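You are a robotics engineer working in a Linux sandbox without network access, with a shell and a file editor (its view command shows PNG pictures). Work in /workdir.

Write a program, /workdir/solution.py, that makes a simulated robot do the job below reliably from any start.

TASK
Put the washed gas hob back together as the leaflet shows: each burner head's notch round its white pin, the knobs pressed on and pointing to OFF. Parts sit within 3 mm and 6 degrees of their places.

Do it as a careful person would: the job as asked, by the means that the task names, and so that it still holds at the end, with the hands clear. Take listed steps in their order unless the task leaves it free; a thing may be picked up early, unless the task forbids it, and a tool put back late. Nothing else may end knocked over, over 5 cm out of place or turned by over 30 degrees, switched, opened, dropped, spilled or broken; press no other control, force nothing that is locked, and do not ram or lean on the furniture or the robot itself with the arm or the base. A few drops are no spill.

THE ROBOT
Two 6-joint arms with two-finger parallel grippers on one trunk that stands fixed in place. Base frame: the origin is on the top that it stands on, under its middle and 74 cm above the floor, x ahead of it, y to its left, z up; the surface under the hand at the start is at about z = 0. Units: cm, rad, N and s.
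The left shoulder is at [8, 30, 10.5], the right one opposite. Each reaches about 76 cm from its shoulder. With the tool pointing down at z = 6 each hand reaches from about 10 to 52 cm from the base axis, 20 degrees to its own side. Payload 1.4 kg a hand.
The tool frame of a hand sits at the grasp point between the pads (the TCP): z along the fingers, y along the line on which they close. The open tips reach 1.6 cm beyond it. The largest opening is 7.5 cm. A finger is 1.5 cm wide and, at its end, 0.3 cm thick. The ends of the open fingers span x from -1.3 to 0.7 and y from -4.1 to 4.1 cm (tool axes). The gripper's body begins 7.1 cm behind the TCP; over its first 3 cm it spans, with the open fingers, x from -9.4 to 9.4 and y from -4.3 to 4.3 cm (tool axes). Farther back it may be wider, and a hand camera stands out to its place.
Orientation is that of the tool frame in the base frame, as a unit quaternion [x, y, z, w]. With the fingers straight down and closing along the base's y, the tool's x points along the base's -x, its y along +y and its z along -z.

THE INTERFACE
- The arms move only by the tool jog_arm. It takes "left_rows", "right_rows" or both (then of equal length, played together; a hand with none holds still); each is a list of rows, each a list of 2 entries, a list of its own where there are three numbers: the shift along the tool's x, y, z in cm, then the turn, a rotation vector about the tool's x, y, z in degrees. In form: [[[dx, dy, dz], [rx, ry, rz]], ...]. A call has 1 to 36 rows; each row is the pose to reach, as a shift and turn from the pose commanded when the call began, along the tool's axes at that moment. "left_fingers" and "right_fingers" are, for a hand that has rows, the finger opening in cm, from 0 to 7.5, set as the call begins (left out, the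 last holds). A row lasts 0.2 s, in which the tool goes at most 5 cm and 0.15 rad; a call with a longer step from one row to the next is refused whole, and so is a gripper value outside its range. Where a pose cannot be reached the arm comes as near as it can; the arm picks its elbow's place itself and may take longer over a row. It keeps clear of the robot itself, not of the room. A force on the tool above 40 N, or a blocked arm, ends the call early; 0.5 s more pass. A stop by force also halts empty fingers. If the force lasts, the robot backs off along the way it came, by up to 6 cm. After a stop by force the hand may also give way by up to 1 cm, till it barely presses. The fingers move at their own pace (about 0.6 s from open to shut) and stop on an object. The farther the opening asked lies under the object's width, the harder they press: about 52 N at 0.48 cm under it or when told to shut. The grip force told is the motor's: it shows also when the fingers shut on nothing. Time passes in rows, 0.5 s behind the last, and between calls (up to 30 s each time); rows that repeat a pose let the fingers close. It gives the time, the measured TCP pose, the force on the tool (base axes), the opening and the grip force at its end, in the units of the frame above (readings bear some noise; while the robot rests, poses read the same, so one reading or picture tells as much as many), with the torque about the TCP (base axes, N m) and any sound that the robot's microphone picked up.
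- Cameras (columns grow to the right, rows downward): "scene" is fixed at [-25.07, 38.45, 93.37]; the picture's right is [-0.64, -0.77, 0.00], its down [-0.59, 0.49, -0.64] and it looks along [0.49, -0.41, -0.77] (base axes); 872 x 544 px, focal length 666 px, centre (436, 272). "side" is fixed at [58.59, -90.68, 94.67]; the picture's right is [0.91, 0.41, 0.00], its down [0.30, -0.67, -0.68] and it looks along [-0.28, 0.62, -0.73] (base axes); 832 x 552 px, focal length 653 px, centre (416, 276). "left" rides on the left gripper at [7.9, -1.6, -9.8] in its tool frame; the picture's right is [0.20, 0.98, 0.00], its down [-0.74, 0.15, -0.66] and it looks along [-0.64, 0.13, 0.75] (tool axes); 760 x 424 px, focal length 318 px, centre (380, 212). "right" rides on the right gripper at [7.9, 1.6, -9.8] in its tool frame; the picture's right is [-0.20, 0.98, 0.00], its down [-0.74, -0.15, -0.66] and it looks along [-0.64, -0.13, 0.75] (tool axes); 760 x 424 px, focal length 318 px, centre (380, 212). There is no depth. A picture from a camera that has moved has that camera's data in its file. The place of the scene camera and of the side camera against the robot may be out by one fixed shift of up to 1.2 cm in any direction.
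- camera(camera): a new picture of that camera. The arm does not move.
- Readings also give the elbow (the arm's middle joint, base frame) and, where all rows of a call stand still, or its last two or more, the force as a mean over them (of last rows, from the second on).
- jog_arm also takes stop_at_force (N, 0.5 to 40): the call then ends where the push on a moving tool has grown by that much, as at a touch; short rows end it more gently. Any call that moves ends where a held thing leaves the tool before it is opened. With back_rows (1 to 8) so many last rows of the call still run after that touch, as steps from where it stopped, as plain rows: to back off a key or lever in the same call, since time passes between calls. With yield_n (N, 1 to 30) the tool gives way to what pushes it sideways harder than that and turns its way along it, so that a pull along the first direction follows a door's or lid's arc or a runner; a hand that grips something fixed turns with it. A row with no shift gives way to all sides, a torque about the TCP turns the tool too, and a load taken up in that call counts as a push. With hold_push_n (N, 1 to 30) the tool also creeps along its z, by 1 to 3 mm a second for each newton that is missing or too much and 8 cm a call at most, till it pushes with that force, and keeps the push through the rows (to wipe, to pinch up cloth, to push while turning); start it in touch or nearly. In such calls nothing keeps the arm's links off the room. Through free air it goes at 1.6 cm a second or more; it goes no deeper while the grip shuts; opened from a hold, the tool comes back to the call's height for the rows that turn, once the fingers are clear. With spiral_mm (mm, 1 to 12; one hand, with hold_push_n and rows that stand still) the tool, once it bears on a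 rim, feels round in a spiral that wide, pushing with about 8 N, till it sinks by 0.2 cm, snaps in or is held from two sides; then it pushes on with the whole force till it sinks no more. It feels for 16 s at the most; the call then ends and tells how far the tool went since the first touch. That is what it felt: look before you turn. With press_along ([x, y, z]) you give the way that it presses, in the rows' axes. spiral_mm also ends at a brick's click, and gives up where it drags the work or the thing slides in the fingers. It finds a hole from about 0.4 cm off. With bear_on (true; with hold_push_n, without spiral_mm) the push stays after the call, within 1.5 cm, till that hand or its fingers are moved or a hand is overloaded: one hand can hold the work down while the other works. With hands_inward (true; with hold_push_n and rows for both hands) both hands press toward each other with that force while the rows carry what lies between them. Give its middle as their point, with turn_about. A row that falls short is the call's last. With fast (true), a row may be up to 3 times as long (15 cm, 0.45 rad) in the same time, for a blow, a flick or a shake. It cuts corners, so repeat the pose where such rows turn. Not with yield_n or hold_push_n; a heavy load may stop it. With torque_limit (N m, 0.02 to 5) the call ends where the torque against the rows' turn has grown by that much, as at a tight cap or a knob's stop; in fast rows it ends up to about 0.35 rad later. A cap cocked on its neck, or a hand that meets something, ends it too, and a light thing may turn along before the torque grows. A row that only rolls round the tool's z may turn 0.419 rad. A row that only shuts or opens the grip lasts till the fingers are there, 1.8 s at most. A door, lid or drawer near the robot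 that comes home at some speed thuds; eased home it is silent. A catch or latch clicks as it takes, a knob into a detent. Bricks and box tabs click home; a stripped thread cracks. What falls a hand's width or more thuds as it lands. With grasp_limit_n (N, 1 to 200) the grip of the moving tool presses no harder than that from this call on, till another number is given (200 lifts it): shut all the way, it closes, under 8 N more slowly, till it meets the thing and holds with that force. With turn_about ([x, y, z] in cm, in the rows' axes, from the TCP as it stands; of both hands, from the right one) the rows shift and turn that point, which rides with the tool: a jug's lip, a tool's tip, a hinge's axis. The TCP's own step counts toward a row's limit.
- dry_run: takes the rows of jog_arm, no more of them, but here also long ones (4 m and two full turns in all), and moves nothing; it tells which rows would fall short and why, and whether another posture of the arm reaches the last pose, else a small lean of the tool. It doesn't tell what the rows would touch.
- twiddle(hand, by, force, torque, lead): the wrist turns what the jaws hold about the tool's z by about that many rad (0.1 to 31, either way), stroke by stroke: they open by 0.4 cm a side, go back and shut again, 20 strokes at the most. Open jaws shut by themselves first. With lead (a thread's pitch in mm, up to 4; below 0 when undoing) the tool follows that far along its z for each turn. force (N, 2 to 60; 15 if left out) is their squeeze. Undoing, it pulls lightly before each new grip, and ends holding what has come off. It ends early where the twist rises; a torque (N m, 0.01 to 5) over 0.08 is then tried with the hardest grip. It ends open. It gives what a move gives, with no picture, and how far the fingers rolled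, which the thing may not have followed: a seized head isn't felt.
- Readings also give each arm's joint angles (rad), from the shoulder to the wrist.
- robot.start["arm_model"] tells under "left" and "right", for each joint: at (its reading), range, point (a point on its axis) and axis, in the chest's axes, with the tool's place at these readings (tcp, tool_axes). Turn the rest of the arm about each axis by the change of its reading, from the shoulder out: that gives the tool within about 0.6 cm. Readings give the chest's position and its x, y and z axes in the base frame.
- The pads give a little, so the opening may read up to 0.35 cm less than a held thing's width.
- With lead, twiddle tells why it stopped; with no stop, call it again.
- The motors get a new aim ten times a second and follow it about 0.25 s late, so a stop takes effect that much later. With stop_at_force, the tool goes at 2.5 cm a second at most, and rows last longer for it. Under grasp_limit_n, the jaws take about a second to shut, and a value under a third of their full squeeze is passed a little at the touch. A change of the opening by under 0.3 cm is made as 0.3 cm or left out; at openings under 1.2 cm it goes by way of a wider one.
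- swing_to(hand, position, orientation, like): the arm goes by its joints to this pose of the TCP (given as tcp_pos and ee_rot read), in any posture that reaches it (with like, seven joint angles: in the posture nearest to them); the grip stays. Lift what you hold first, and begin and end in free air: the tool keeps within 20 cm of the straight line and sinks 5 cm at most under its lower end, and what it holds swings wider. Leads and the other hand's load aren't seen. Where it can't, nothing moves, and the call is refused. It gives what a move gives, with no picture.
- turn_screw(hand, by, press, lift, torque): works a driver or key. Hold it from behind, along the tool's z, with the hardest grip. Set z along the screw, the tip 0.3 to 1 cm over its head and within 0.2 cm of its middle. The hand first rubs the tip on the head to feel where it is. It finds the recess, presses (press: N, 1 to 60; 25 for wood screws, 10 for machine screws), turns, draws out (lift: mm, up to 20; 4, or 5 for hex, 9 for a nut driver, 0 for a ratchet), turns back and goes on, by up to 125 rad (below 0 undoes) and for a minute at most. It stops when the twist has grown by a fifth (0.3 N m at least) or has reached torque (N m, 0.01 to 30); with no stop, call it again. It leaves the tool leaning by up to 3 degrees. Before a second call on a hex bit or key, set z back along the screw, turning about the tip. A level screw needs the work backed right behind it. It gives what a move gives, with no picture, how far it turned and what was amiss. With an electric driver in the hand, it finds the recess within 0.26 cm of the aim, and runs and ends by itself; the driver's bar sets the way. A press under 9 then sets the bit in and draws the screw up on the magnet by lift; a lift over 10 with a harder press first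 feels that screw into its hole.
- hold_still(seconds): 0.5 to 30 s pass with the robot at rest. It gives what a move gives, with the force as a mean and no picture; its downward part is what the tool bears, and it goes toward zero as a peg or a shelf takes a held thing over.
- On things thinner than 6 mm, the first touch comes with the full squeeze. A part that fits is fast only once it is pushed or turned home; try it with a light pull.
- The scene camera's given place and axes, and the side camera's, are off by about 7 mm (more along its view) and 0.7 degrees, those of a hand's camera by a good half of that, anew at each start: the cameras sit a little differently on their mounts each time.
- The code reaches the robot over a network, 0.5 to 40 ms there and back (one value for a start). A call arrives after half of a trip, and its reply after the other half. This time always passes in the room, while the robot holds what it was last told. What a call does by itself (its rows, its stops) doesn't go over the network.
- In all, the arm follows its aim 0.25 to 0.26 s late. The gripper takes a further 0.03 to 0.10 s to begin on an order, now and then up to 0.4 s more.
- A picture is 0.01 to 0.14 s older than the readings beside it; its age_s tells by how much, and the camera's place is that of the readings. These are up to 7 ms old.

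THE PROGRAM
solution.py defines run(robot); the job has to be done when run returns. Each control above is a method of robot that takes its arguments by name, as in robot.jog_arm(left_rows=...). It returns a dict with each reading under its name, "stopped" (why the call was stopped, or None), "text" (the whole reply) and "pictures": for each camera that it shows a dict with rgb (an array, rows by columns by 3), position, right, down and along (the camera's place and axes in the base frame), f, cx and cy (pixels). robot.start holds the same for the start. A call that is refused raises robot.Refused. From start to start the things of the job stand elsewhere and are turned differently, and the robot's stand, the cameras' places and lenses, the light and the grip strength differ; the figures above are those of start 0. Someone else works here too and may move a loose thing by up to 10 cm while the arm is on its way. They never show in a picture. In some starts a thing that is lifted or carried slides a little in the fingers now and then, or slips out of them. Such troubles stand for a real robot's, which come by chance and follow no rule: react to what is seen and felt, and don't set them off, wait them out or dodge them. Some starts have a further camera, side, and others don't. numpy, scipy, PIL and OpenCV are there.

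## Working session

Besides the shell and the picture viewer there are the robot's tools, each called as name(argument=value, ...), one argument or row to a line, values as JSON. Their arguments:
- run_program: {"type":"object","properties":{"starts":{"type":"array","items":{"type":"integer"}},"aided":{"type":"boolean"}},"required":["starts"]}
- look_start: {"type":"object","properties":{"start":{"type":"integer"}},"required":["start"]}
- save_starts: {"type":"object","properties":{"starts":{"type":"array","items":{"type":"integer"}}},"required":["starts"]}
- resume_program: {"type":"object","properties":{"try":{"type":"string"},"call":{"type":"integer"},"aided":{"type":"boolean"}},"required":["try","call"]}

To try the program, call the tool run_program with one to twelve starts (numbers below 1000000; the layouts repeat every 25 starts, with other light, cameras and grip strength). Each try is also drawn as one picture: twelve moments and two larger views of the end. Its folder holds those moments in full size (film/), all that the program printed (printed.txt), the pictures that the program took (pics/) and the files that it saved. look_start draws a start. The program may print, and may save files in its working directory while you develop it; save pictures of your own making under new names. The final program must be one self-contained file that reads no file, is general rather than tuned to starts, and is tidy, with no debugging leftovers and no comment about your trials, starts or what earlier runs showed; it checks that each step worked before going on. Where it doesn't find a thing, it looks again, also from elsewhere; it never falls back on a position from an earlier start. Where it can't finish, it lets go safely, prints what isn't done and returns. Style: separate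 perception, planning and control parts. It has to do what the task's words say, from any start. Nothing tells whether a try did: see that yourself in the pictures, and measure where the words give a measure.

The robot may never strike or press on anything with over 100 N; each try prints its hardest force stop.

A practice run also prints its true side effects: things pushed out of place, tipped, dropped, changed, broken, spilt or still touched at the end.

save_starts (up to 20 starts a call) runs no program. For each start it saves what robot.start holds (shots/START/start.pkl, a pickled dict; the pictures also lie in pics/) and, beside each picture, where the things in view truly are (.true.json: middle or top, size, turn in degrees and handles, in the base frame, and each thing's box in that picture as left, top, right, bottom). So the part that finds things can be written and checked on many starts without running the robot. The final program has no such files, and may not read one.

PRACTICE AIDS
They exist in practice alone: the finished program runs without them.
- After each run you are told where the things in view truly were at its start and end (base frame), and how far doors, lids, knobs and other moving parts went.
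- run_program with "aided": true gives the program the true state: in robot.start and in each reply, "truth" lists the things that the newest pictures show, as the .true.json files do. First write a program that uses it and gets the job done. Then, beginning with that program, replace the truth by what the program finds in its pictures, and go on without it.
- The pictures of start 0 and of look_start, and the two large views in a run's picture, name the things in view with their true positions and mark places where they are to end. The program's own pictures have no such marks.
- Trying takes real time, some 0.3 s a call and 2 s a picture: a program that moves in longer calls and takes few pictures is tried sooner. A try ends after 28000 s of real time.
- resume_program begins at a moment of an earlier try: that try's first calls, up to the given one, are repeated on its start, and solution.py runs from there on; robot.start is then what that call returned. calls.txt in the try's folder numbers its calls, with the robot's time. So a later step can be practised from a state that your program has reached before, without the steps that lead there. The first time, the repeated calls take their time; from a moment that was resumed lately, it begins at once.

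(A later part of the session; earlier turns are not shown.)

```bash
cd /workdir/dev; wc -l *.py; ls /workdir /workdir/runs; cat p1_geom.py p2_models.py
```

```text
    18 an1.py
    19 an2.py
    14 an3.py
    17 an4.py
     5 build.py
    32 bundle.py
    11 c1.py
     5 c1b.py
   114 c2.py
    20 d1.py
    23 d2.py
     9 d3.py
    61 dbg.py
    25 dv.py
    21 e1.py
    44 ex1.py
    60 ex2.py
    16 ex3.py
    11 f1.py
    25 g1.py
    21 g2.py
    18 g3.py
    44 gf.py
   117 gm.py
    19 h1.py
    29 h2.py
     8 k1.py
    36 kin.py
    15 lib.py
    11 m1.py
    15 m2.py
    16 mont.py
    14 ov.py
   226 p1_geom.py
   176 p2_models.py
   211 p3_fit.py
   114 p4_kin.py
   252 p5_map.py
   182 p6_scene.py
   342 p7_plan.py
   130 p8_control.py
   304 p9_job.py
    21 rv.py
    28 sc.py
    28 sc2.py
    12 t1.py
    13 tl2.py
    49 x1.py
    24 x2.py
    23 x3.py
  3048 total
/workdir:
dev
pics
runs
shots
solution.py
start0
tl.py

/workdir/runs:
003_start0
004_start25
005_start0
006_start0
007_start0
008_start0
009_start0
010_start0
010_start1
011_start0
012_start0
013_start0
013_start2
014_start0
import copy
import itertools

import cv2
import numpy as np
from scipy.linalg import block_diag
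from scipy.spatial import ConvexHull
from scipy.spatial.transform import Rotation

# ======================================================================================
# Geometry: poses are 4x4 matrices, lengths are in cm
# ======================================================================================

UP = np.array([0.0, 0.0, 1.0])
rad = np.radians


def pose(position=(0, 0, 0), rotation=None):
    T = np.eye(4)
    T[:3, 3] = position
    if rotation is not None:
        T[:3, :3] = rotation
    return T


def turn(vector):
    return cv2.Rodrigues(np.asarray(vector, float))[0]


def turn_vector(R):
    return Rotation.from_matrix(R[:3, :3]).as_rotvec()


def flat(x, y, z=0.0, yaw=0.0):
    """An upright pose."""
    return pose((x, y, z), turn((0, 0, yaw)))


def inv(T):
    return pose(-T[:3, :3].T @ T[:3, 3], T[:3, :3].T)


def apply(T, points):
    return np.asarray(points, float) @ T[:3, :3].T + T[:3, 3]


def shifted(T, shift):
    return pose(T[:3, 3] + shift, T[:3, :3])


def yaw_of(T):
    return np.arctan2(T[1, 0] - T[0, 1], T[0, 0] + T[1, 1])


def tilt_of(T):
    return np.arccos(np.clip(T[2, 2], -1, 1))


def wrap(angle, period=2 * np.pi):
    return (angle + period / 2) % period - period / 2


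def norm(v):
    return np.linalg.norm(v, axis=-1)


def unit(v):
    return v / (norm(v)[..., None] + 1e-12)


def twist(T):
    return np.r_[T[:3, 3], turn_vector(T)]


def from_twist(v):
    return pose(v[:3], turn(v[3:]))


class Tube:
    """An upright cylinder, hollow if it has an inner radius."""

    def __init__(self, radius, z0, z1, inner=0.0, at=(0.0, 0.0)):
        self.radius, self.z0, self.z1, self.inner, self.at = radius, z0, z1, inner, np.array(at, float)
        self.bounds = np.r_[self.at - radius, z0], np.r_[self.at + radius, z1]

    def entry(self, origin, rays, shrink):
        """Ray parameter at which each ray enters the solid (inf where it misses)."""
        o, d = origin[:2] - self.at, rays[:, :2]
        a, b = (d * d).sum(1) + 1e-12, d @ o

        def span(r):
            square = b * b - a * (o @ o - r * r)
            root = np.sqrt(np.maximum(square, 0))
            return (-b - root) / a, (-b + root) / a, square > 0

        dz = np.where(np.abs(rays[:, 2]) < 1e-9, 1e-9, rays[:, 2])
        ta, tb = (self.z0 + shrink - origin[2]) / dz, (self.z1 - shrink - origin[2]) / dz
        near, far, hit = span(self.radius - shrink)
        near = np.maximum(np.maximum(near, np.minimum(ta, tb)), 0)
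        far = np.minimum(far, np.maximum(ta, tb))
        if self.inner:
            near_in, far_in, hit_in = span(self.inner + shrink)
            near = np.where(hit_in & (near >= near_in) & (near < far_in), far_in, near)
        return np.where(hit & (near < far), near, np.inf)

    def distance(self, points):
        r, z = norm(points[..., :2] - self.at), points[..., 2]
        across = np.maximum(r - self.radius, self.inner - r) if self.inner else r - self.radius
        along = np.maximum(z - self.z1, self.z0 - z)
        return np.where((across > 0) & (along > 0), np.hypot(across, along), np.maximum(across, along))


class Rod:
    """Everything within a radius of a line segment."""

    def __init__(self, a, b, radius):
        self.a, self.span, self.radius = np.asarray(a, float), np.subtract(b, a), radius
        self.bounds = np.minimum(a, b) - radius, np.maximum(a, b) + radius

    def entry(self, origin, rays, shrink):
        """Where each ray passes closest to the rod's axis, if it goes through the rod."""
        squares, offset = (rays * rays).sum(1), self.a - origin

        def across(v):
            return v - rays * ((rays @ v) / squares)[:, None]

        a, b = across(offset), across(self.span)
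        s = np.clip(-(a * b).sum(1) / ((b * b).sum(1) + 1e-9), 0, 1)[:, None]
        t = ((offset + s * self.span) * rays).sum(1) / squares
        return np.where((norm(a + s * b) < self.radius - shrink) & (t > 0), t, np.inf)

    def distance(self, points):
        s = np.clip((points - self.a) @ self.span / (self.span @ self.span + 1e-9), 0, 1)
        return norm(points - self.a - s[..., None] * self.span) - self.radius


class Block:
    """The convex hull of some corners."""

    def __init__(self, corners):
        self.corners = np.asarray(corners, float)
        self.planes = np.unique(ConvexHull(self.corners).equations.round(5), axis=0)
        self.bounds = self.corners.min(0), self.corners.max(0)

    @classmethod
    def box(cls, xs, ys, zs, T=np.eye(4)):
        return cls(apply(T, [(x, y, z) for x in xs for y in ys for z in zs]))

    def entry(self, origin, rays, shrink):
        rate = rays @ self.planes[:, :3].T
        rate = np.where(np.abs(rate) < 1e-9, 1e-9, rate)
        t = -(self.planes[:, :3] @ origin + self.planes[:, 3] + shrink) / rate
        near = np.maximum(np.where(rate < 0, t, -np.inf).max(1), 0)
        far = np.where(rate > 0, t, np.inf).min(1)
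        return np.where(near < far, near, np.inf)

    def distance(self, points):
        return (points @ self.planes[:, :3].T + self.planes[:, 3]).max(-1)


class Shape:
    """A rigid thing: the solids it is made of and samples of the edges that show in a picture.

    Each sample has a point, a tangent, a direction towards its brighter side (or zero) and a tag.
    """

    def __init__(self, solids=(), dark=False):
        self.dark = dark
        self.solids, self.limbs, self.tags = list(solids), [], []
        self.samples = np.zeros((0, 10))

    def _tag(self, tag):
        if tag not in self.tags:
            self.tags.append(tag)
        return self.tags.index(tag)

    def numbers(self, tags):
        return [i for i, tag in enumerate(self.tags) if tag in tags]

    def _add(self, points, tangents, bright, tag):
        rows = np.c_[points, tangents, bright, np.full(len(points), self._tag(tag))]
        self.samples = np.r_[self.samples, rows]

    def circle(self, radius, z, count, at=(0, 0), bright=0, tag="outline", gap=0.0):
        """bright: +1 if brighter outside, -1 if inside; gap: half the angle left out round +x."""
        a = gap + (np.arange(count) + 0.5) / count * 2 * (np.pi - gap)
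        out = np.c_[np.cos(a), np.sin(a), 0 * a]
        self._add(radius * out + (*at, z), np.cross(UP, out), bright * out, tag)

    def line(self, a, b, count, bright=(0, 0, 0), tag="outline", T=np.eye(4)):
        a, b = apply(T, [a, b])
        s = (np.arange(count)[:, None] + 0.5) / count
        self._add(a + s * (b - a), np.tile(unit(b - a), (count, 1)), np.tile(T[:3, :3] @ bright, (count, 1)), tag)

    def limb(self, radius, z0, z1, count, at=(0, 0), bright=0, tag="outline"):
        """The two lines along which an upright cylinder turns away from the viewer."""
        self.limbs.append((radius, z0, z1, count, np.array(at, float), bright, self._tag(tag)))

    def edges(self, eye):
        rows = [self.samples]
        for radius, z0, z1, count, at, bright, tag in self.limbs:
            d = eye[:2] - at
            z = z0 + (np.arange(count) + 0.5) / count * (z1 - z0)
            for sign in (-1, 1):
                a = np.arctan2(d[1], d[0]) + sign * np.arccos(min(1.0, radius / (norm(d) + 1e-9)))
                out = np.array([np.cos(a), np.sin(a), 0])
                row = np.tile(np.r_[at + radius * out[:2], 0, UP, bright * out, tag], (count, 1))
                row[:, 2] = z
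                rows.append(row)
        return np.concatenate(rows)

    def entry(self, T, origin, rays, shrink=0.03):
        origin, rays = apply(inv(T), origin), rays @ T[:3, :3]
        return np.min([solid.entry(origin, rays, shrink) for solid in self.solids], axis=0)

    def distance(self, T, points):
        """From each point to the shape; beyond a hand's width it is only a lower bound."""
        points = apply(inv(T), points)
        low, high = np.min([s.bounds[0] for s in self.solids], 0), np.max([s.bounds[1] for s in self.solids], 0)
        distance = np.maximum(low - points, points - high).max(-1)
        near = distance < 9
        if near.any():
            distance[near] = np.min([solid.distance(points[near]) for solid in self.solids], axis=0)
        return distance


# ======================================================================================
# What the things look like
# ======================================================================================
# The hob's frame lies in the middle of its top, x towards the back (where OFF is), y to the left.
# A part's frame lies under its middle; x is a head's notch, a knob's mark or a support's prong.

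HOB_TOP = 5.0
HOB_HALF = (12.35, 18.85)
BURNERS = {"large": (3.59, 9.5), "small": (3.59, -9.5)}
SPINDLES = [(-8.715, 6.0), (-8.715, -6.0)]
DOTS = [(x + dx, y + dy, r) for x, y in SPINDLES for dx, dy, r in ((0.21, 2.87, 0.42), (-2.135, 1.93, 0.236))]
WALL_AT = 35.6
FLANGE, FLANGE_TOP = 3.05, 0.44
CUP_TOP = 2.33
SPINDLE_TOP = 1.4
HEAD_BOTTOM, HEAD_TOP = 1.17, 2.57
CAP_BOTTOM, CAP_RIM = 0.66, 1.31
KNOB_BASE, KNOB_TOP = 1.28, 2.91
FINGER_TIP = 1.27
FINGER_LEVELS = [(FINGER_TIP, -0.52, 0.66, 0, 0.26), (-1.425, -2.62, 0.68, 0, 0.745), (-5.3, -6.49, 0.7, 0.36, 2.353)]


def hob_shape():
    shape, (hx, hy), z = Shape(), HOB_HALF, -0.16
    shape.solids.append(Block.box((-hx, hx), (-hy, hy), (-HOB_TOP, z)))
    for s in (1, -1):
        shape.line((s * hx, 0.5 - hy, z), (s * hx, hy - 0.5, z), 36, tag="rounded")
        shape.line((0.5 - hx, s * hy, z), (hx - 0.5, s * hy, z), 24, tag="rounded")
    for at, outer, inner, pin in ((BURNERS["large"], 1.944, 1.43, 2.48), (BURNERS["small"], 1.345, 0.827, 1.88)):
        pin = (at[0] - pin, at[1])
        shape.solids += [Tube(FLANGE, 0, FLANGE_TOP, at=at), Tube(outer, 0, CUP_TOP, inner, at), Tube(0.246, 0, 2.9, at=pin)]
        shape.circle(FLANGE, 0, 36, at, tag="flange")
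        shape.circle(FLANGE, FLANGE_TOP, 36, at, tag="flange")
        shape.circle(outer, CUP_TOP, 28, at, tag="cup")
        shape.circle(inner, CUP_TOP, 28, at, bright=1, tag="cup")
        shape.limb(outer, FLANGE_TOP, CUP_TOP, 5, at, tag="cup")
        shape.limb(0.246, FLANGE_TOP, 2.8, 6, pin, tag="pin")
    for at in SPINDLES:
        shape.solids.append(Tube(0.29, 0, SPINDLE_TOP - 0.12, at=at))
        shape.limb(0.29, 0.1, SPINDLE_TOP - 0.2, 7, at, 1, "spindle")
        shape.circle(0.29, 0, 8, at, 1, "spindle")
    for x, y, radius in DOTS:
        shape.circle(radius, 0.01, 14, (x, y), 1, "dot")
    return shape


def ring_shape():
    shape = Shape(dark=True)
    shape.solids += [Tube(5.82, 0, 1.73, 5.6), Tube(5.91, 0, 0.07, 3.11)]
    for radius, z, count in ((5.91, 0, 64), (5.82, 1.73, 64), (3.11, 0.035, 56)):
        shape.circle(radius, z, count)
    shape.limb(5.87, 0.2, 1.6, 3)
    return shape


def support_shape():
    shape = Shape(dark=True)
    inner, outer, hoop, post, end, tip, half, under, top = 6.154, 6.9, 1.185, 6.19, 6.88, 2.045, 0.367, 5.04, 6.13
    shape.solids.append(Tube(outer, 0.03, hoop, inner))
    for radius in (inner, outer):
        for z in (0.03, hoop):
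            shape.circle(radius, z, 56)
    for k in range(4):
        T = flat(0, 0, 0, k * np.pi / 2)
        shape.solids += [Block.box((tip, end), (-half, half), (under, top), T),
                         Block.box((post, end), (-half, half), (0.03, top), T)]
        for y in (-half, half):
            for a, b, count in (((tip, top), (end, top), 7), ((tip, under), (post, under), 6), ((tip, under), (tip, top), 1),
                                ((end, hoop), (end, top), 6), ((post, hoop), (post, under), 6)):
                shape.line((a[0], y, a[1]), (b[0], y, b[1]), count, tag="prong", T=T)
        for x, z in ((tip, under), (tip, top), (end, top)):
            shape.line((x, -half, z), (x, half, z), 1, tag="prong", T=T)
    return shape


def knob_shape():
    shape = Shape(dark=True)
    length, half, ridge, mark = 1.615, 0.565, 2.79, (0.174, 1.469, 0.164)
    shape.solids += [Tube(1.79, 0, 0.2), Tube(1.69, 0, KNOB_BASE),
                     Block.box((-length, length), (-half, half), (KNOB_BASE, ridge))]
    shape.circle(1.79, 0, 40)
    shape.circle(1.69, KNOB_BASE, 40)
    shape.limb(1.71, 0.1, KNOB_BASE, 4)
    for s in (1, -1):
        shape.line((0.2 - length, s * half, ridge), (length - 0.2, s * half, ridge), 10, tag="bar")
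        shape.line((s * length, 0.15 - half, ridge), (s * length, half - 0.15, ridge), 3, tag="bar")
        for y in (0.445, -0.445):
            shape.line((s * 1.635, y, 1.9), (s * 1.635, y, ridge), 4, tag="bar")
        shape.line((mark[0], s * mark[2], KNOB_TOP), (mark[1], s * mark[2], KNOB_TOP), 6, (0, -s, 0), "mark")
        shape.line((mark[s < 0], -mark[2], KNOB_TOP), (mark[s < 0], mark[2], KNOB_TOP), 2, (s, 0, 0), "mark")
    return shape


def cap_shape(radius, spigot):
    shape = Shape(dark=True)
    shape.solids += [Tube(radius, CAP_BOTTOM, CAP_RIM), Tube(spigot, 0, CAP_BOTTOM)]
    shape.circle(radius, CAP_BOTTOM, 56)
    shape.circle(radius, CAP_RIM, 56, tag="rim")
    shape.limb(radius, CAP_BOTTOM, CAP_RIM, 2)
    return shape


def head_shape(radius, recess, spigot, notch, first_slot):
    shape, floor = Shape(), 1.66
    shape.slots = np.linspace(first_slot, 2 * np.pi - first_slot, 19)
    shape.solids += [Tube(radius, HEAD_BOTTOM, HEAD_TOP, recess), Tube(radius, HEAD_BOTTOM, floor),
                     Tube(spigot, 0, HEAD_BOTTOM)]
    shape.circle(radius, HEAD_BOTTOM, 40, gap=notch)
    shape.limb(radius, HEAD_BOTTOM, HEAD_TOP, 4)
    shape.circle(recess, HEAD_TOP, 28, tag="recess")
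    shape.circle(0.487, 1.8, 14, bright=1, tag="dot")
    for a in (shape.slots[1:] + shape.slots[:-1]) / 2:
        shape.line((radius, -0.15, HEAD_TOP), (radius, 0.15, HEAD_TOP), 2, T=flat(0, 0, 0, a))
    for s in (1, -1):
        for a in shape.slots:
            T = flat(0, 0, 0, a)
            shape.line((radius - 0.3, s * 0.08, HEAD_TOP), (radius - 0.05, s * 0.08, HEAD_TOP), 1, (0, s, 0), "slot", T)
            shape.line((radius, s * 0.08, HEAD_TOP - 0.55), (radius, s * 0.08, HEAD_TOP - 0.2), 1, (0, s, 0), "slot", T)
        shape.line((radius - 0.85, 0, HEAD_TOP), (radius - 0.05, 0, HEAD_TOP), 4, tag="notch", T=flat(0, 0, 0, s * notch))
    shape.line((radius - 0.9, -0.3, HEAD_TOP), (radius - 0.9, 0.3, HEAD_TOP), 4, tag="notch")
    return shape


def finger_shape(sign):
    """One finger of a shut gripper, in the tool's frame."""
    shape = Shape(dark=True)
    levels = [np.array([(x, sign * y, z) for x in (back, front) for y in (inner, outer)])
              for z, back, front, inner, outer in FINGER_LEVELS]
    for lower, upper in zip(levels, levels[1:]):
        shape.solids.append(Block(np.r_[lower, upper]))
        for a, b in zip(lower, upper):
            shape.line(a, b, 12)
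    for i, j in ((0, 1), (2, 3), (0, 2), (1, 3)):
        shape.line(levels[0][i], levels[0][j], 2)
    shape.solids.append(Block.box((-8, 0.85), (sign * 0.2, sign * 2.5), (-9, -5.2)))
    return shape


class Kind:
    """A kind of thing. `period` is the turn after which it is the same again (0 if it is round).

    `circles` are what it is first spotted by: (radius, z of the near half, z of the far half, bright side).
    `face` is a circle (radius, z) on its top, where its colour is read.
    """

    def __init__(self, name, shape, height, period, count, circles, face):
        self.name, self.family, self.shape = name, name.split()[-1], shape
        self.radius, self.height, self.period, self.count, self.circles = circles[0][0], height, period, count, circles
        self.face = face


def head_kind(size, radius, recess, *details):
    return Kind(size + " burner head", head_shape(radius, recess, *details), HEAD_TOP, 2 * np.pi, 1,
                [(radius, HEAD_BOTTOM, HEAD_TOP, 1), (recess, HEAD_TOP, HEAD_TOP, 1)], (recess + 0.4, HEAD_TOP))


def cap_kind(size, radius, spigot):
    return Kind(size + " burner cap", cap_shape(radius, spigot), 1.5, 0, 1, [(radius, CAP_BOTTOM - 0.2, CAP_RIM, 1)],
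                (radius - 0.6, CAP_RIM))


FINGERS = {sign: finger_shape(sign) for sign in (1, -1)}
PALM = Shape([Block.box((-9, 0.8), (-6.5, 6.5), (-12, -6.5))])
MAST = Shape([Tube(5.0, 0, 5), Rod((0, 0, 5), (-1, 0, 10), 3.6), Rod((-1, 0, 8), (-16, 0, 57), 2.2),
              Rod((-16, 0, 57), (-15, 0, 70), 2.4), Rod((-13, -4, 69), (-13, 4, 69), 4.8)])
HOB = Kind("hob", hob_shape(), CUP_TOP, 2 * np.pi, 1, [(FLANGE, 0, FLANGE_TOP, 1)], (2.5, FLANGE_TOP))
RING = Kind("spill ring", ring_shape(), 1.8, 0, 2, [(5.9, 0, 1.7, 1), (3.11, 0.05, 0.05, -1)], (4.5, 0.1))
SUPPORT = Kind("pan support", support_shape(), 6.15, np.pi / 2, 2, [(6.9, 0, 1.18, 1), (6.15, 1.18, 0, -1)], (6.5, 0.6))
KNOB = Kind("knob", knob_shape(), KNOB_TOP, 2 * np.pi, 2, [(1.75, 0, KNOB_BASE, 1)], (1.2, KNOB_BASE))
HEADS = {"large": head_kind("large", 2.9, 1.638, 1.35, rad(11.9), rad(28.9)),
         "small": head_kind("small", 2.3, 1.035, 0.75, rad(17.25), rad(33.7))}
CAPS = {"large": cap_kind("large", 2.9, 1.5), "small": cap_kind("small", 2.3, 0.9)}
ROUND_TAGS, TURNED_TAGS = ("outline", "rim", "recess", "dot"), ("prong", "bar", "mark", "slot", "notch")
KINDS = [RING, *HEADS.values(), *CAPS.values(), SUPPORT, KNOB]
```

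```bash
cd /workdir/dev; cat p3_fit.py p4_kin.py
```

```text
# ======================================================================================
# Perception: fitting shapes to pictures
# ======================================================================================

SHARP = 11  # pixels to the cm from which fine details, such as a head's notch and slots, can be told apart


class View:
    """One picture. Poses called `seen` are in its camera's frame (right, down, along)."""

    def __init__(self, picture):
        self.owner, self.wobble = None, np.r_[[0.02] * 3, [rad(0.03)] * 3]
        self.rgb = np.asarray(picture["rgb"], np.float32)
        self.grey = 0.5 * (self.rgb[..., 1] + self.rgb[..., 2])
        self.f = float(picture["f"])
        self.centre = np.array([picture["cx"], picture["cy"]], float) - 0.5
        axes = np.c_[picture["right"], picture["down"], picture["along"]]
        self.told = pose(picture["position"], Rotation.from_matrix(axes).as_matrix())
        self.size = np.array(self.grey.shape[::-1])
        self.blockers = []

    def place(self, errors):
        """The camera's pose, given the errors of its owner."""
        return self.told @ from_twist(errors) if len(errors) else self.told

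    def pinned(self, camera):
        """The same view, with its camera's pose taken as known."""
        view = View.__new__(View)
        view.__dict__.update(self.__dict__, owner=None, told=camera, wobble=np.full(6, 1e-4))
        return view

    def pixels(self, points):
        return self.f * points[..., :2] / np.maximum(points[..., 2:], 1e-3) + self.centre

    def rays(self, pixels):
        return np.c_[(pixels - self.centre) / self.f, np.ones(len(pixels))]

    def inside(self, pixels, margin=2):
        return np.all((pixels > margin) & (pixels < self.size - 1 - margin), axis=-1)

    def read(self, pixels, image=None):
        grid = np.asarray(pixels, np.float32).reshape(len(pixels), -1, 2)
        image = self.grey if image is None else image
        values = cv2.remap(image, grid, None, cv2.INTER_LINEAR, borderMode=cv2.BORDER_REPLICATE)
        return values.reshape(pixels.shape[:-1] + image.shape[2:])

    def in_sight(self, points, others=()):
        """Which of these points are in the picture and hidden by nothing that is known."""
        clear = (points[:, 2] > 1) & self.inside(self.pixels(points))
        for shape, seen in list(self.blockers) + list(others):
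            if clear.any():
                clear[clear] = shape.entry(seen, np.zeros(3), points[clear]) > 0.999
        return clear


class Edges:
    """The edge samples of a shape that a view should show.

    Of a dark shape only the outline counts, and from close by its "rim" too. From close by, a "rounded" edge
    counts only as an outline.
    """

    def __init__(self, view, shape, seen, others=(), tags=None):
        rows = shape.edges(inv(seen)[:3, 3])
        index = np.arange(len(rows))
        if tags is not None:
            index = index[np.isin(rows[:, 9], shape.numbers(tags))]
        points = apply(seen, rows[index, :3])
        index = index[shape.entry(seen, np.zeros(3), points) > 0.999]
        self.view, self.shape = view, shape
        self._take(rows, index, seen)
        if len(index):
            covered = [np.isfinite(shape.entry(seen, np.zeros(3), view.rays(self.at + s * self.normal), 0.0))
                       for s in (-2.0, 2.0)]
            outward = covered[0].astype(int) - covered[1]
            sharp = view.f >= SHARP * apply(seen, self.points)[:, 2]
            if shape.dark:
                sign = np.where(self.sign == 0, outward, self.sign)
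                rows[index, 6:9] = (sign * self.turned)[:, None] * np.cross(rows[index, 3:6], self.sight)
                index = index[(sign != 0) | sharp & self.tagged("rim")]
            else:
                index = index[(outward != 0) | ~(sharp & self.tagged("rounded"))]
            self._take(rows, index, seen)
        self.total = len(index)
        points = apply(seen, self.points)
        clear = view.in_sight(points, others)
        for s in (-2.5, 2.5):
            beside = view.rays(self.at + s * self.normal) * points[:, 2:]
            clear &= view.in_sight(beside, others)
        self._take(rows, index[clear], seen)

    def _take(self, rows, index, seen):
        self.index, self.points, self.tag = index, rows[index, :3], rows[index, 9].astype(int)
        tangents, bright = rows[index, 3:6], rows[index, 6:9]
        self.at = self.project(seen)
        along = unit(self.view.pixels(apply(seen, self.points + 0.01 * tangents)) - self.at)
        self.normal = np.c_[along[:, 1], -along[:, 0]]
        self.sight = unit(self.points - inv(seen)[:3, 3])

        def side(direction):
            moved = self.view.pixels(apply(seen, self.points + 0.01 * direction)) - self.at
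            return np.sign((moved * self.normal).sum(1).round(6))

        self.sign, self.turned = side(bright), side(np.cross(tangents, self.sight))

    def tagged(self, *tags):
        return np.isin(self.tag, self.shape.numbers(tags))

    def project(self, seen):
        return self.view.pixels(apply(seen, self.points))

    def measure(self, reach):
        """Finds for each sample the likeliest edge within `reach` pixels along its normal."""
        count = len(self.at)
        self.found, self.strength = self.at.copy(), np.zeros(count)
        if not count:
            return self
        steps = np.arange(-reach - 1.5, reach + 1.6, 0.5)
        tangent = np.c_[-self.normal[:, 1], self.normal[:, 0]]
        line = self.at[:, None] + steps[:, None] * self.normal[:, None]
        profile = sum(self.view.read(line + s * tangent[:, None]) for s in (-1.2, -0.4, 0.4, 1.2)) / 4
        low, high, steps = profile[:, :-4], profile[:, 4:], steps[2:-2]
        slope = (high - low + profile[:, 3:-1] - profile[:, 1:-3]) / 2
        level = (high + low).mean(1, keepdims=True) / 2 + 30
        slope = np.where(self.sign[:, None] == 0, np.abs(slope), slope * self.sign[:, None]) / level
        left, mid, right = slope[:, :-2], slope[:, 1:-1], slope[:, 2:]
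        peak = (mid >= left) & (mid > right) & (mid > 0.02)
        merit = peak * np.sqrt(np.abs(mid)) * np.exp(-0.5 * (steps[1:-1] / reach) ** 2)
        row, best = np.arange(count), merit.argmax(1)
        a, b, c = left[row, best], mid[row, best], right[row, best]
        offset = steps[1:-1][best] + 0.25 * np.clip((a - c) / (a - 2 * b + c - 1e-9), -1, 1)
        self.found = self.at + offset[:, None] * self.normal
        self.strength = peak[row, best] * np.clip(b / 0.12, 0, 1)
        return self

    def misfit(self, seen):
        return ((self.project(seen) - self.found) * self.normal).sum(1)

    def agreement(self, tolerance=1.0):
        """Per sample, from 0 to 1: how well an edge lies where it should."""
        error = ((self.at - self.found) * self.normal).sum(1)
        return self.strength * np.exp(-0.5 * (error / tolerance) ** 2)


class Target:
    """A shape in a view, whose pose there is a function of the unknowns of a fit."""

    def __init__(self, view, shape, seen, others=None, tags=None):
        self.view, self.shape, self.seen, self.tags = view, shape, seen, tags
        self.others = others or (lambda x: ())

    def edges(self, x):
        return Edges(self.view, self.shape, self.seen(x), self.others(x), self.tags)


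class Fit:
    """Adjusts unknowns, each zero give or take its `spread`, till the targets' edges lie on the pictures'."""

    NOISE = 0.7

    def __init__(self, targets, spread, start=None, reaches=(6, 4, 3, 2, 2)):
        prior = np.diag(1 / np.asarray(spread, float) ** 2)
        x = np.zeros(len(prior)) if start is None else np.array(start, float)
        info = prior
        for reach in reaches:
            edges = [target.edges(x).measure(reach) for target in targets]
            for scale in (reach / 2, reach / 3, reach / 4):
                info, pull = prior.copy(), prior @ x
                for target, e in zip(targets, edges):
                    error = e.misfit(target.seen(x))
                    slopes = np.array([e.misfit(target.seen(x + h)) - error for h in 1e-4 * np.eye(len(x))]) / 1e-4
                    weight = e.strength / (1 + (error / scale) ** 2) ** 2 / max(self.NOISE, reach / 3) ** 2
                    info += (slopes * weight) @ slopes.T
                    pull += (slopes * weight) @ error
                x = x - np.linalg.solve(info, pull)
        self.x, self.covariance = x, np.linalg.inv(info)
        self.edges = [target.edges(x).measure(2) for target in targets]
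        agreement = np.concatenate([e.agreement() for e in self.edges])
        self.count = len(agreement)
        self.shown = self.count / max(1, sum(e.total for e in self.edges))
        self.score = agreement.sum() / (self.count + 3)

    def merit(self):
        return self.score - 0.002 * self.x @ self.x


def best_shift(edges, reach, slack=2.5):
    """The shift in the picture, of up to `reach` pixels, that lays the most samples on edges like theirs."""
    view, reach = edges[0].view, int(reach)
    at, normal, sign = (np.concatenate([getattr(e, name) for e in edges]) for name in ("at", "normal", "sign"))
    smooth = cv2.GaussianBlur(view.grey, (0, 0), 1.0)
    level = cv2.blur(view.grey, (9, 9)) + 30
    gx, gy = (cv2.Sobel(smooth, cv2.CV_32F, *d, ksize=3) / (4 * level) for d in ((1, 0), (0, 1)))
    size = np.hypot(gx, gy) + 1e-6
    total = np.zeros((2 * reach + 1,) * 2, np.float32)
    heading = np.arctan2(normal[:, 1], normal[:, 0]) + np.pi * (sign < 0)
    sector = np.round(heading / (np.pi / 8)).astype(int) % np.where(sign == 0, 8, 16) + 16 * (sign == 0)
    spot = cv2.getStructuringElement(cv2.MORPH_ELLIPSE, (2 * int(slack) + 1,) * 2)
    for k in np.unique(sector):
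        facing = (gx * np.cos(k * np.pi / 8) + gy * np.sin(k * np.pi / 8)) / size
        facing = np.abs(facing) if k >= 16 else np.maximum(facing, 0)
        layer = cv2.dilate((facing ** 8 * np.minimum(size / 0.12, 1)).astype(np.float32), spot)
        layer = np.pad(cv2.GaussianBlur(layer, (0, 0), slack / 2), reach)
        for u, v in np.round(at[sector == k]).astype(int):
            total += layer[v:v + 2 * reach + 1, u:u + 2 * reach + 1]
    v, u = np.mgrid[-reach:reach + 1, -reach:reach + 1]
    total *= 1 - 0.15 * (u * u + v * v) / reach ** 2
    best = total.argmax()
    return np.array([u.flat[best], v.flat[best]], float)


# ======================================================================================
# The arms' kinematics
# ======================================================================================

DOWN = np.diag([-1.0, 1.0, -1.0])


def turns(axis, angles):
    """Rotation matrices about a coordinate axis, one for each angle."""
    angles = np.asarray(angles, float)
    i, j = (axis + 1) % 3, (axis + 2) % 3
    R = np.zeros(angles.shape + (3, 3))
    R[..., axis, axis] = 1
    R[..., i, i] = R[..., j, j] = np.cos(angles)
    R[..., j, i] = np.sin(angles)
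    R[..., i, j] = -R[..., j, i]
    return R


def poses(positions, rotations):
    T = np.zeros(np.broadcast_shapes(positions.shape[:-1], rotations.shape[:-2]) + (4, 4))
    T[..., :3, :3], T[..., :3, 3], T[..., 3, 3] = rotations, positions, 1
    return T


def tool_axes(heading, lean):
    """The fingers point down and lean towards `heading`; the camera is on the other side."""
    return turns(2, heading) @ turns(1, -np.asarray(lean)) @ DOWN


class Arm:
    """Joints, in this order: azimuth, shoulder, elbow, wrist pitch, wrist yaw, roll. All methods take arrays."""

    SHOULDER, UPPER, FORE, WRIST, HAND = (2.0, 0, 10.5), (0, 0, 26.4), (24.5, 0, 6.0), (7.4, 0, 0), (4.4, 0, 16.63)
    TOOL = np.array([[0.0, 0, 1], [0, 1, 0], [-1, 0, 0]])
    HAND_RODS = [((-2, 0, -12), (9, 0, -12.5), 3.6), ((-4, -4, -8.5), (-4, 4, -8.5), 4.5),
                 ((-2.5, 4, -5), (0, 3.9, 0), 2.2), ((-2.5, -4, -5), (0, -3.9, 0), 2.2)]
    READINGS = [0, 1, 3, 4, 5, 6]
    ZERO = np.array([0, 0, np.pi / 2, 0, np.pi / 2, 0])

    def __init__(self, start, side):
        model = start["arm_model"][side]
        self.base = np.r_[np.add(model["point"][0], start["chest position"])[:2].round(1), 0]
        self.offsets = np.zeros(6)
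        mirror = np.sign(model["axis"][0][2])
        self.signs = np.array([mirror, 1, 1, 1, -mirror, mirror])
        ends = (np.array(model["range"])[self.READINGS].T - self.ZERO) * self.signs
        self.low, self.high = ends.min(0), ends.max(0)

    def erring(self, errors):
        """The arm as it truly is, given the errors of its six joints and of its place."""
        arm = copy.copy(self)
        arm.offsets, arm.base = errors[:6], self.base + errors[6:]
        return arm

    def joints(self, reading):
        return (np.array(reading)[self.READINGS] - self.ZERO) * self.signs

    def reading(self, q):
        return np.insert(q * self.signs + self.ZERO, 2, 0.0)

    def chain(self, q):
        """The tool's pose, the joints' places from shoulder to wrist, and the axes of the wrist's link."""
        q = np.asarray(q, float) + self.offsets
        R = turns(2, q[..., 0])
        places = [self.base + R @ self.SHOULDER]
        for i, link in ((1, self.UPPER), (2, self.FORE), (3, self.WRIST)):
            R = R @ turns(1, q[..., i])
            places.append(places[-1] + R @ link)
        axes = R @ turns(2, q[..., 4]) @ turns(0, q[..., 5]) @ self.TOOL
        return poses(places[-1] + axes @ self.HAND, axes), places, R

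    def tool(self, q):
        return self.chain(q)[0]

    def bend(self, out, up):
        """Shoulder and elbow that put the forearm's end so far from the shoulder, and the stretch then left."""
        upper, fore, span = self.UPPER[2], np.hypot(self.FORE[0], self.FORE[2]), np.hypot(out, up)
        bend = np.arccos(np.clip((span ** 2 - upper ** 2 - fore ** 2) / (2 * upper * fore), -1, 1))
        shoulder = np.arctan2(out, up) - np.arctan2(fore * np.sin(bend), upper + fore * np.cos(bend))
        return shoulder, bend - np.arctan2(self.FORE[0], self.FORE[2]), upper + fore - span

    def solve(self, T):
        """The joints for tool poses, and by how many cm the arm could still stretch (below 0: out of reach)."""
        wrist = T[..., :3, 3] - T[..., :3, :3] @ self.HAND - self.base
        azimuth = np.arctan2(wrist[..., 1], wrist[..., 0])
        local = turns(2, -azimuth) @ T[..., :3, :3] @ self.TOOL.T
        pitch = wrap(np.arctan2(-local[..., 2, 0], local[..., 0, 0]) - np.pi / 2) + np.pi / 2
        yaw = np.arcsin(np.clip(local[..., 1, 0], -1, 1))
        roll = np.arctan2(-local[..., 1, 2], local[..., 1, 1])
        shoulder, elbow, stretch = self.bend(norm(wrist[..., :2]) - self.WRIST[0] * np.cos(pitch) - self.SHOULDER[0],
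                                             wrist[..., 2] + self.WRIST[0] * np.sin(pitch) - self.SHOULDER[2])
        return np.stack([azimuth, shoulder, elbow, pitch - shoulder - elbow, yaw, roll], -1) - self.offsets, stretch

    def room(self, q):
        """How far the joints are from the nearest end of a range."""
        return np.minimum(q - self.low, self.high - q).min(-1)

    def links(self, q):
        """The arm down to the gripper's body, as rods: (one end, other end, radius)."""
        T, (shoulder, elbow, fore, wrist), axes = self.chain(q)
        bend = elbow + turns(2, q[..., 0]) @ turns(1, q[..., 1] + q[..., 2]) @ (3.0, 0, 5.0)
        palm = T[..., :3, 3] + T[..., :3, :3] @ (-4.4, 0, -11.5)
        return [(shoulder, elbow, 3.9), (elbow, bend, 5.0), (bend, fore, 3.9), (fore, wrist, 4.6),
                (wrist, wrist + axes @ (0, 0, 5.5), 3.9), (wrist, palm, 4.8)]

    def body(self, q, whole=True):
        """The arm as it hides things and stands in the way; if not whole, then only up to the elbow."""
        rods = [(self.base + 3 * UP, self.base + 9 * UP, 4.8)] + self.links(q)
        rods += [(*apply(self.tool(q), ends), radius) for *ends, radius in self.HAND_RODS]
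        plate = Block.box((-3.9, 3.9), (-10.2, 10.2), (0, 0.6), pose(self.base))
        return Shape([plate] + [Rod(*rod) for rod in (rods if whole else rods[:2])])
```

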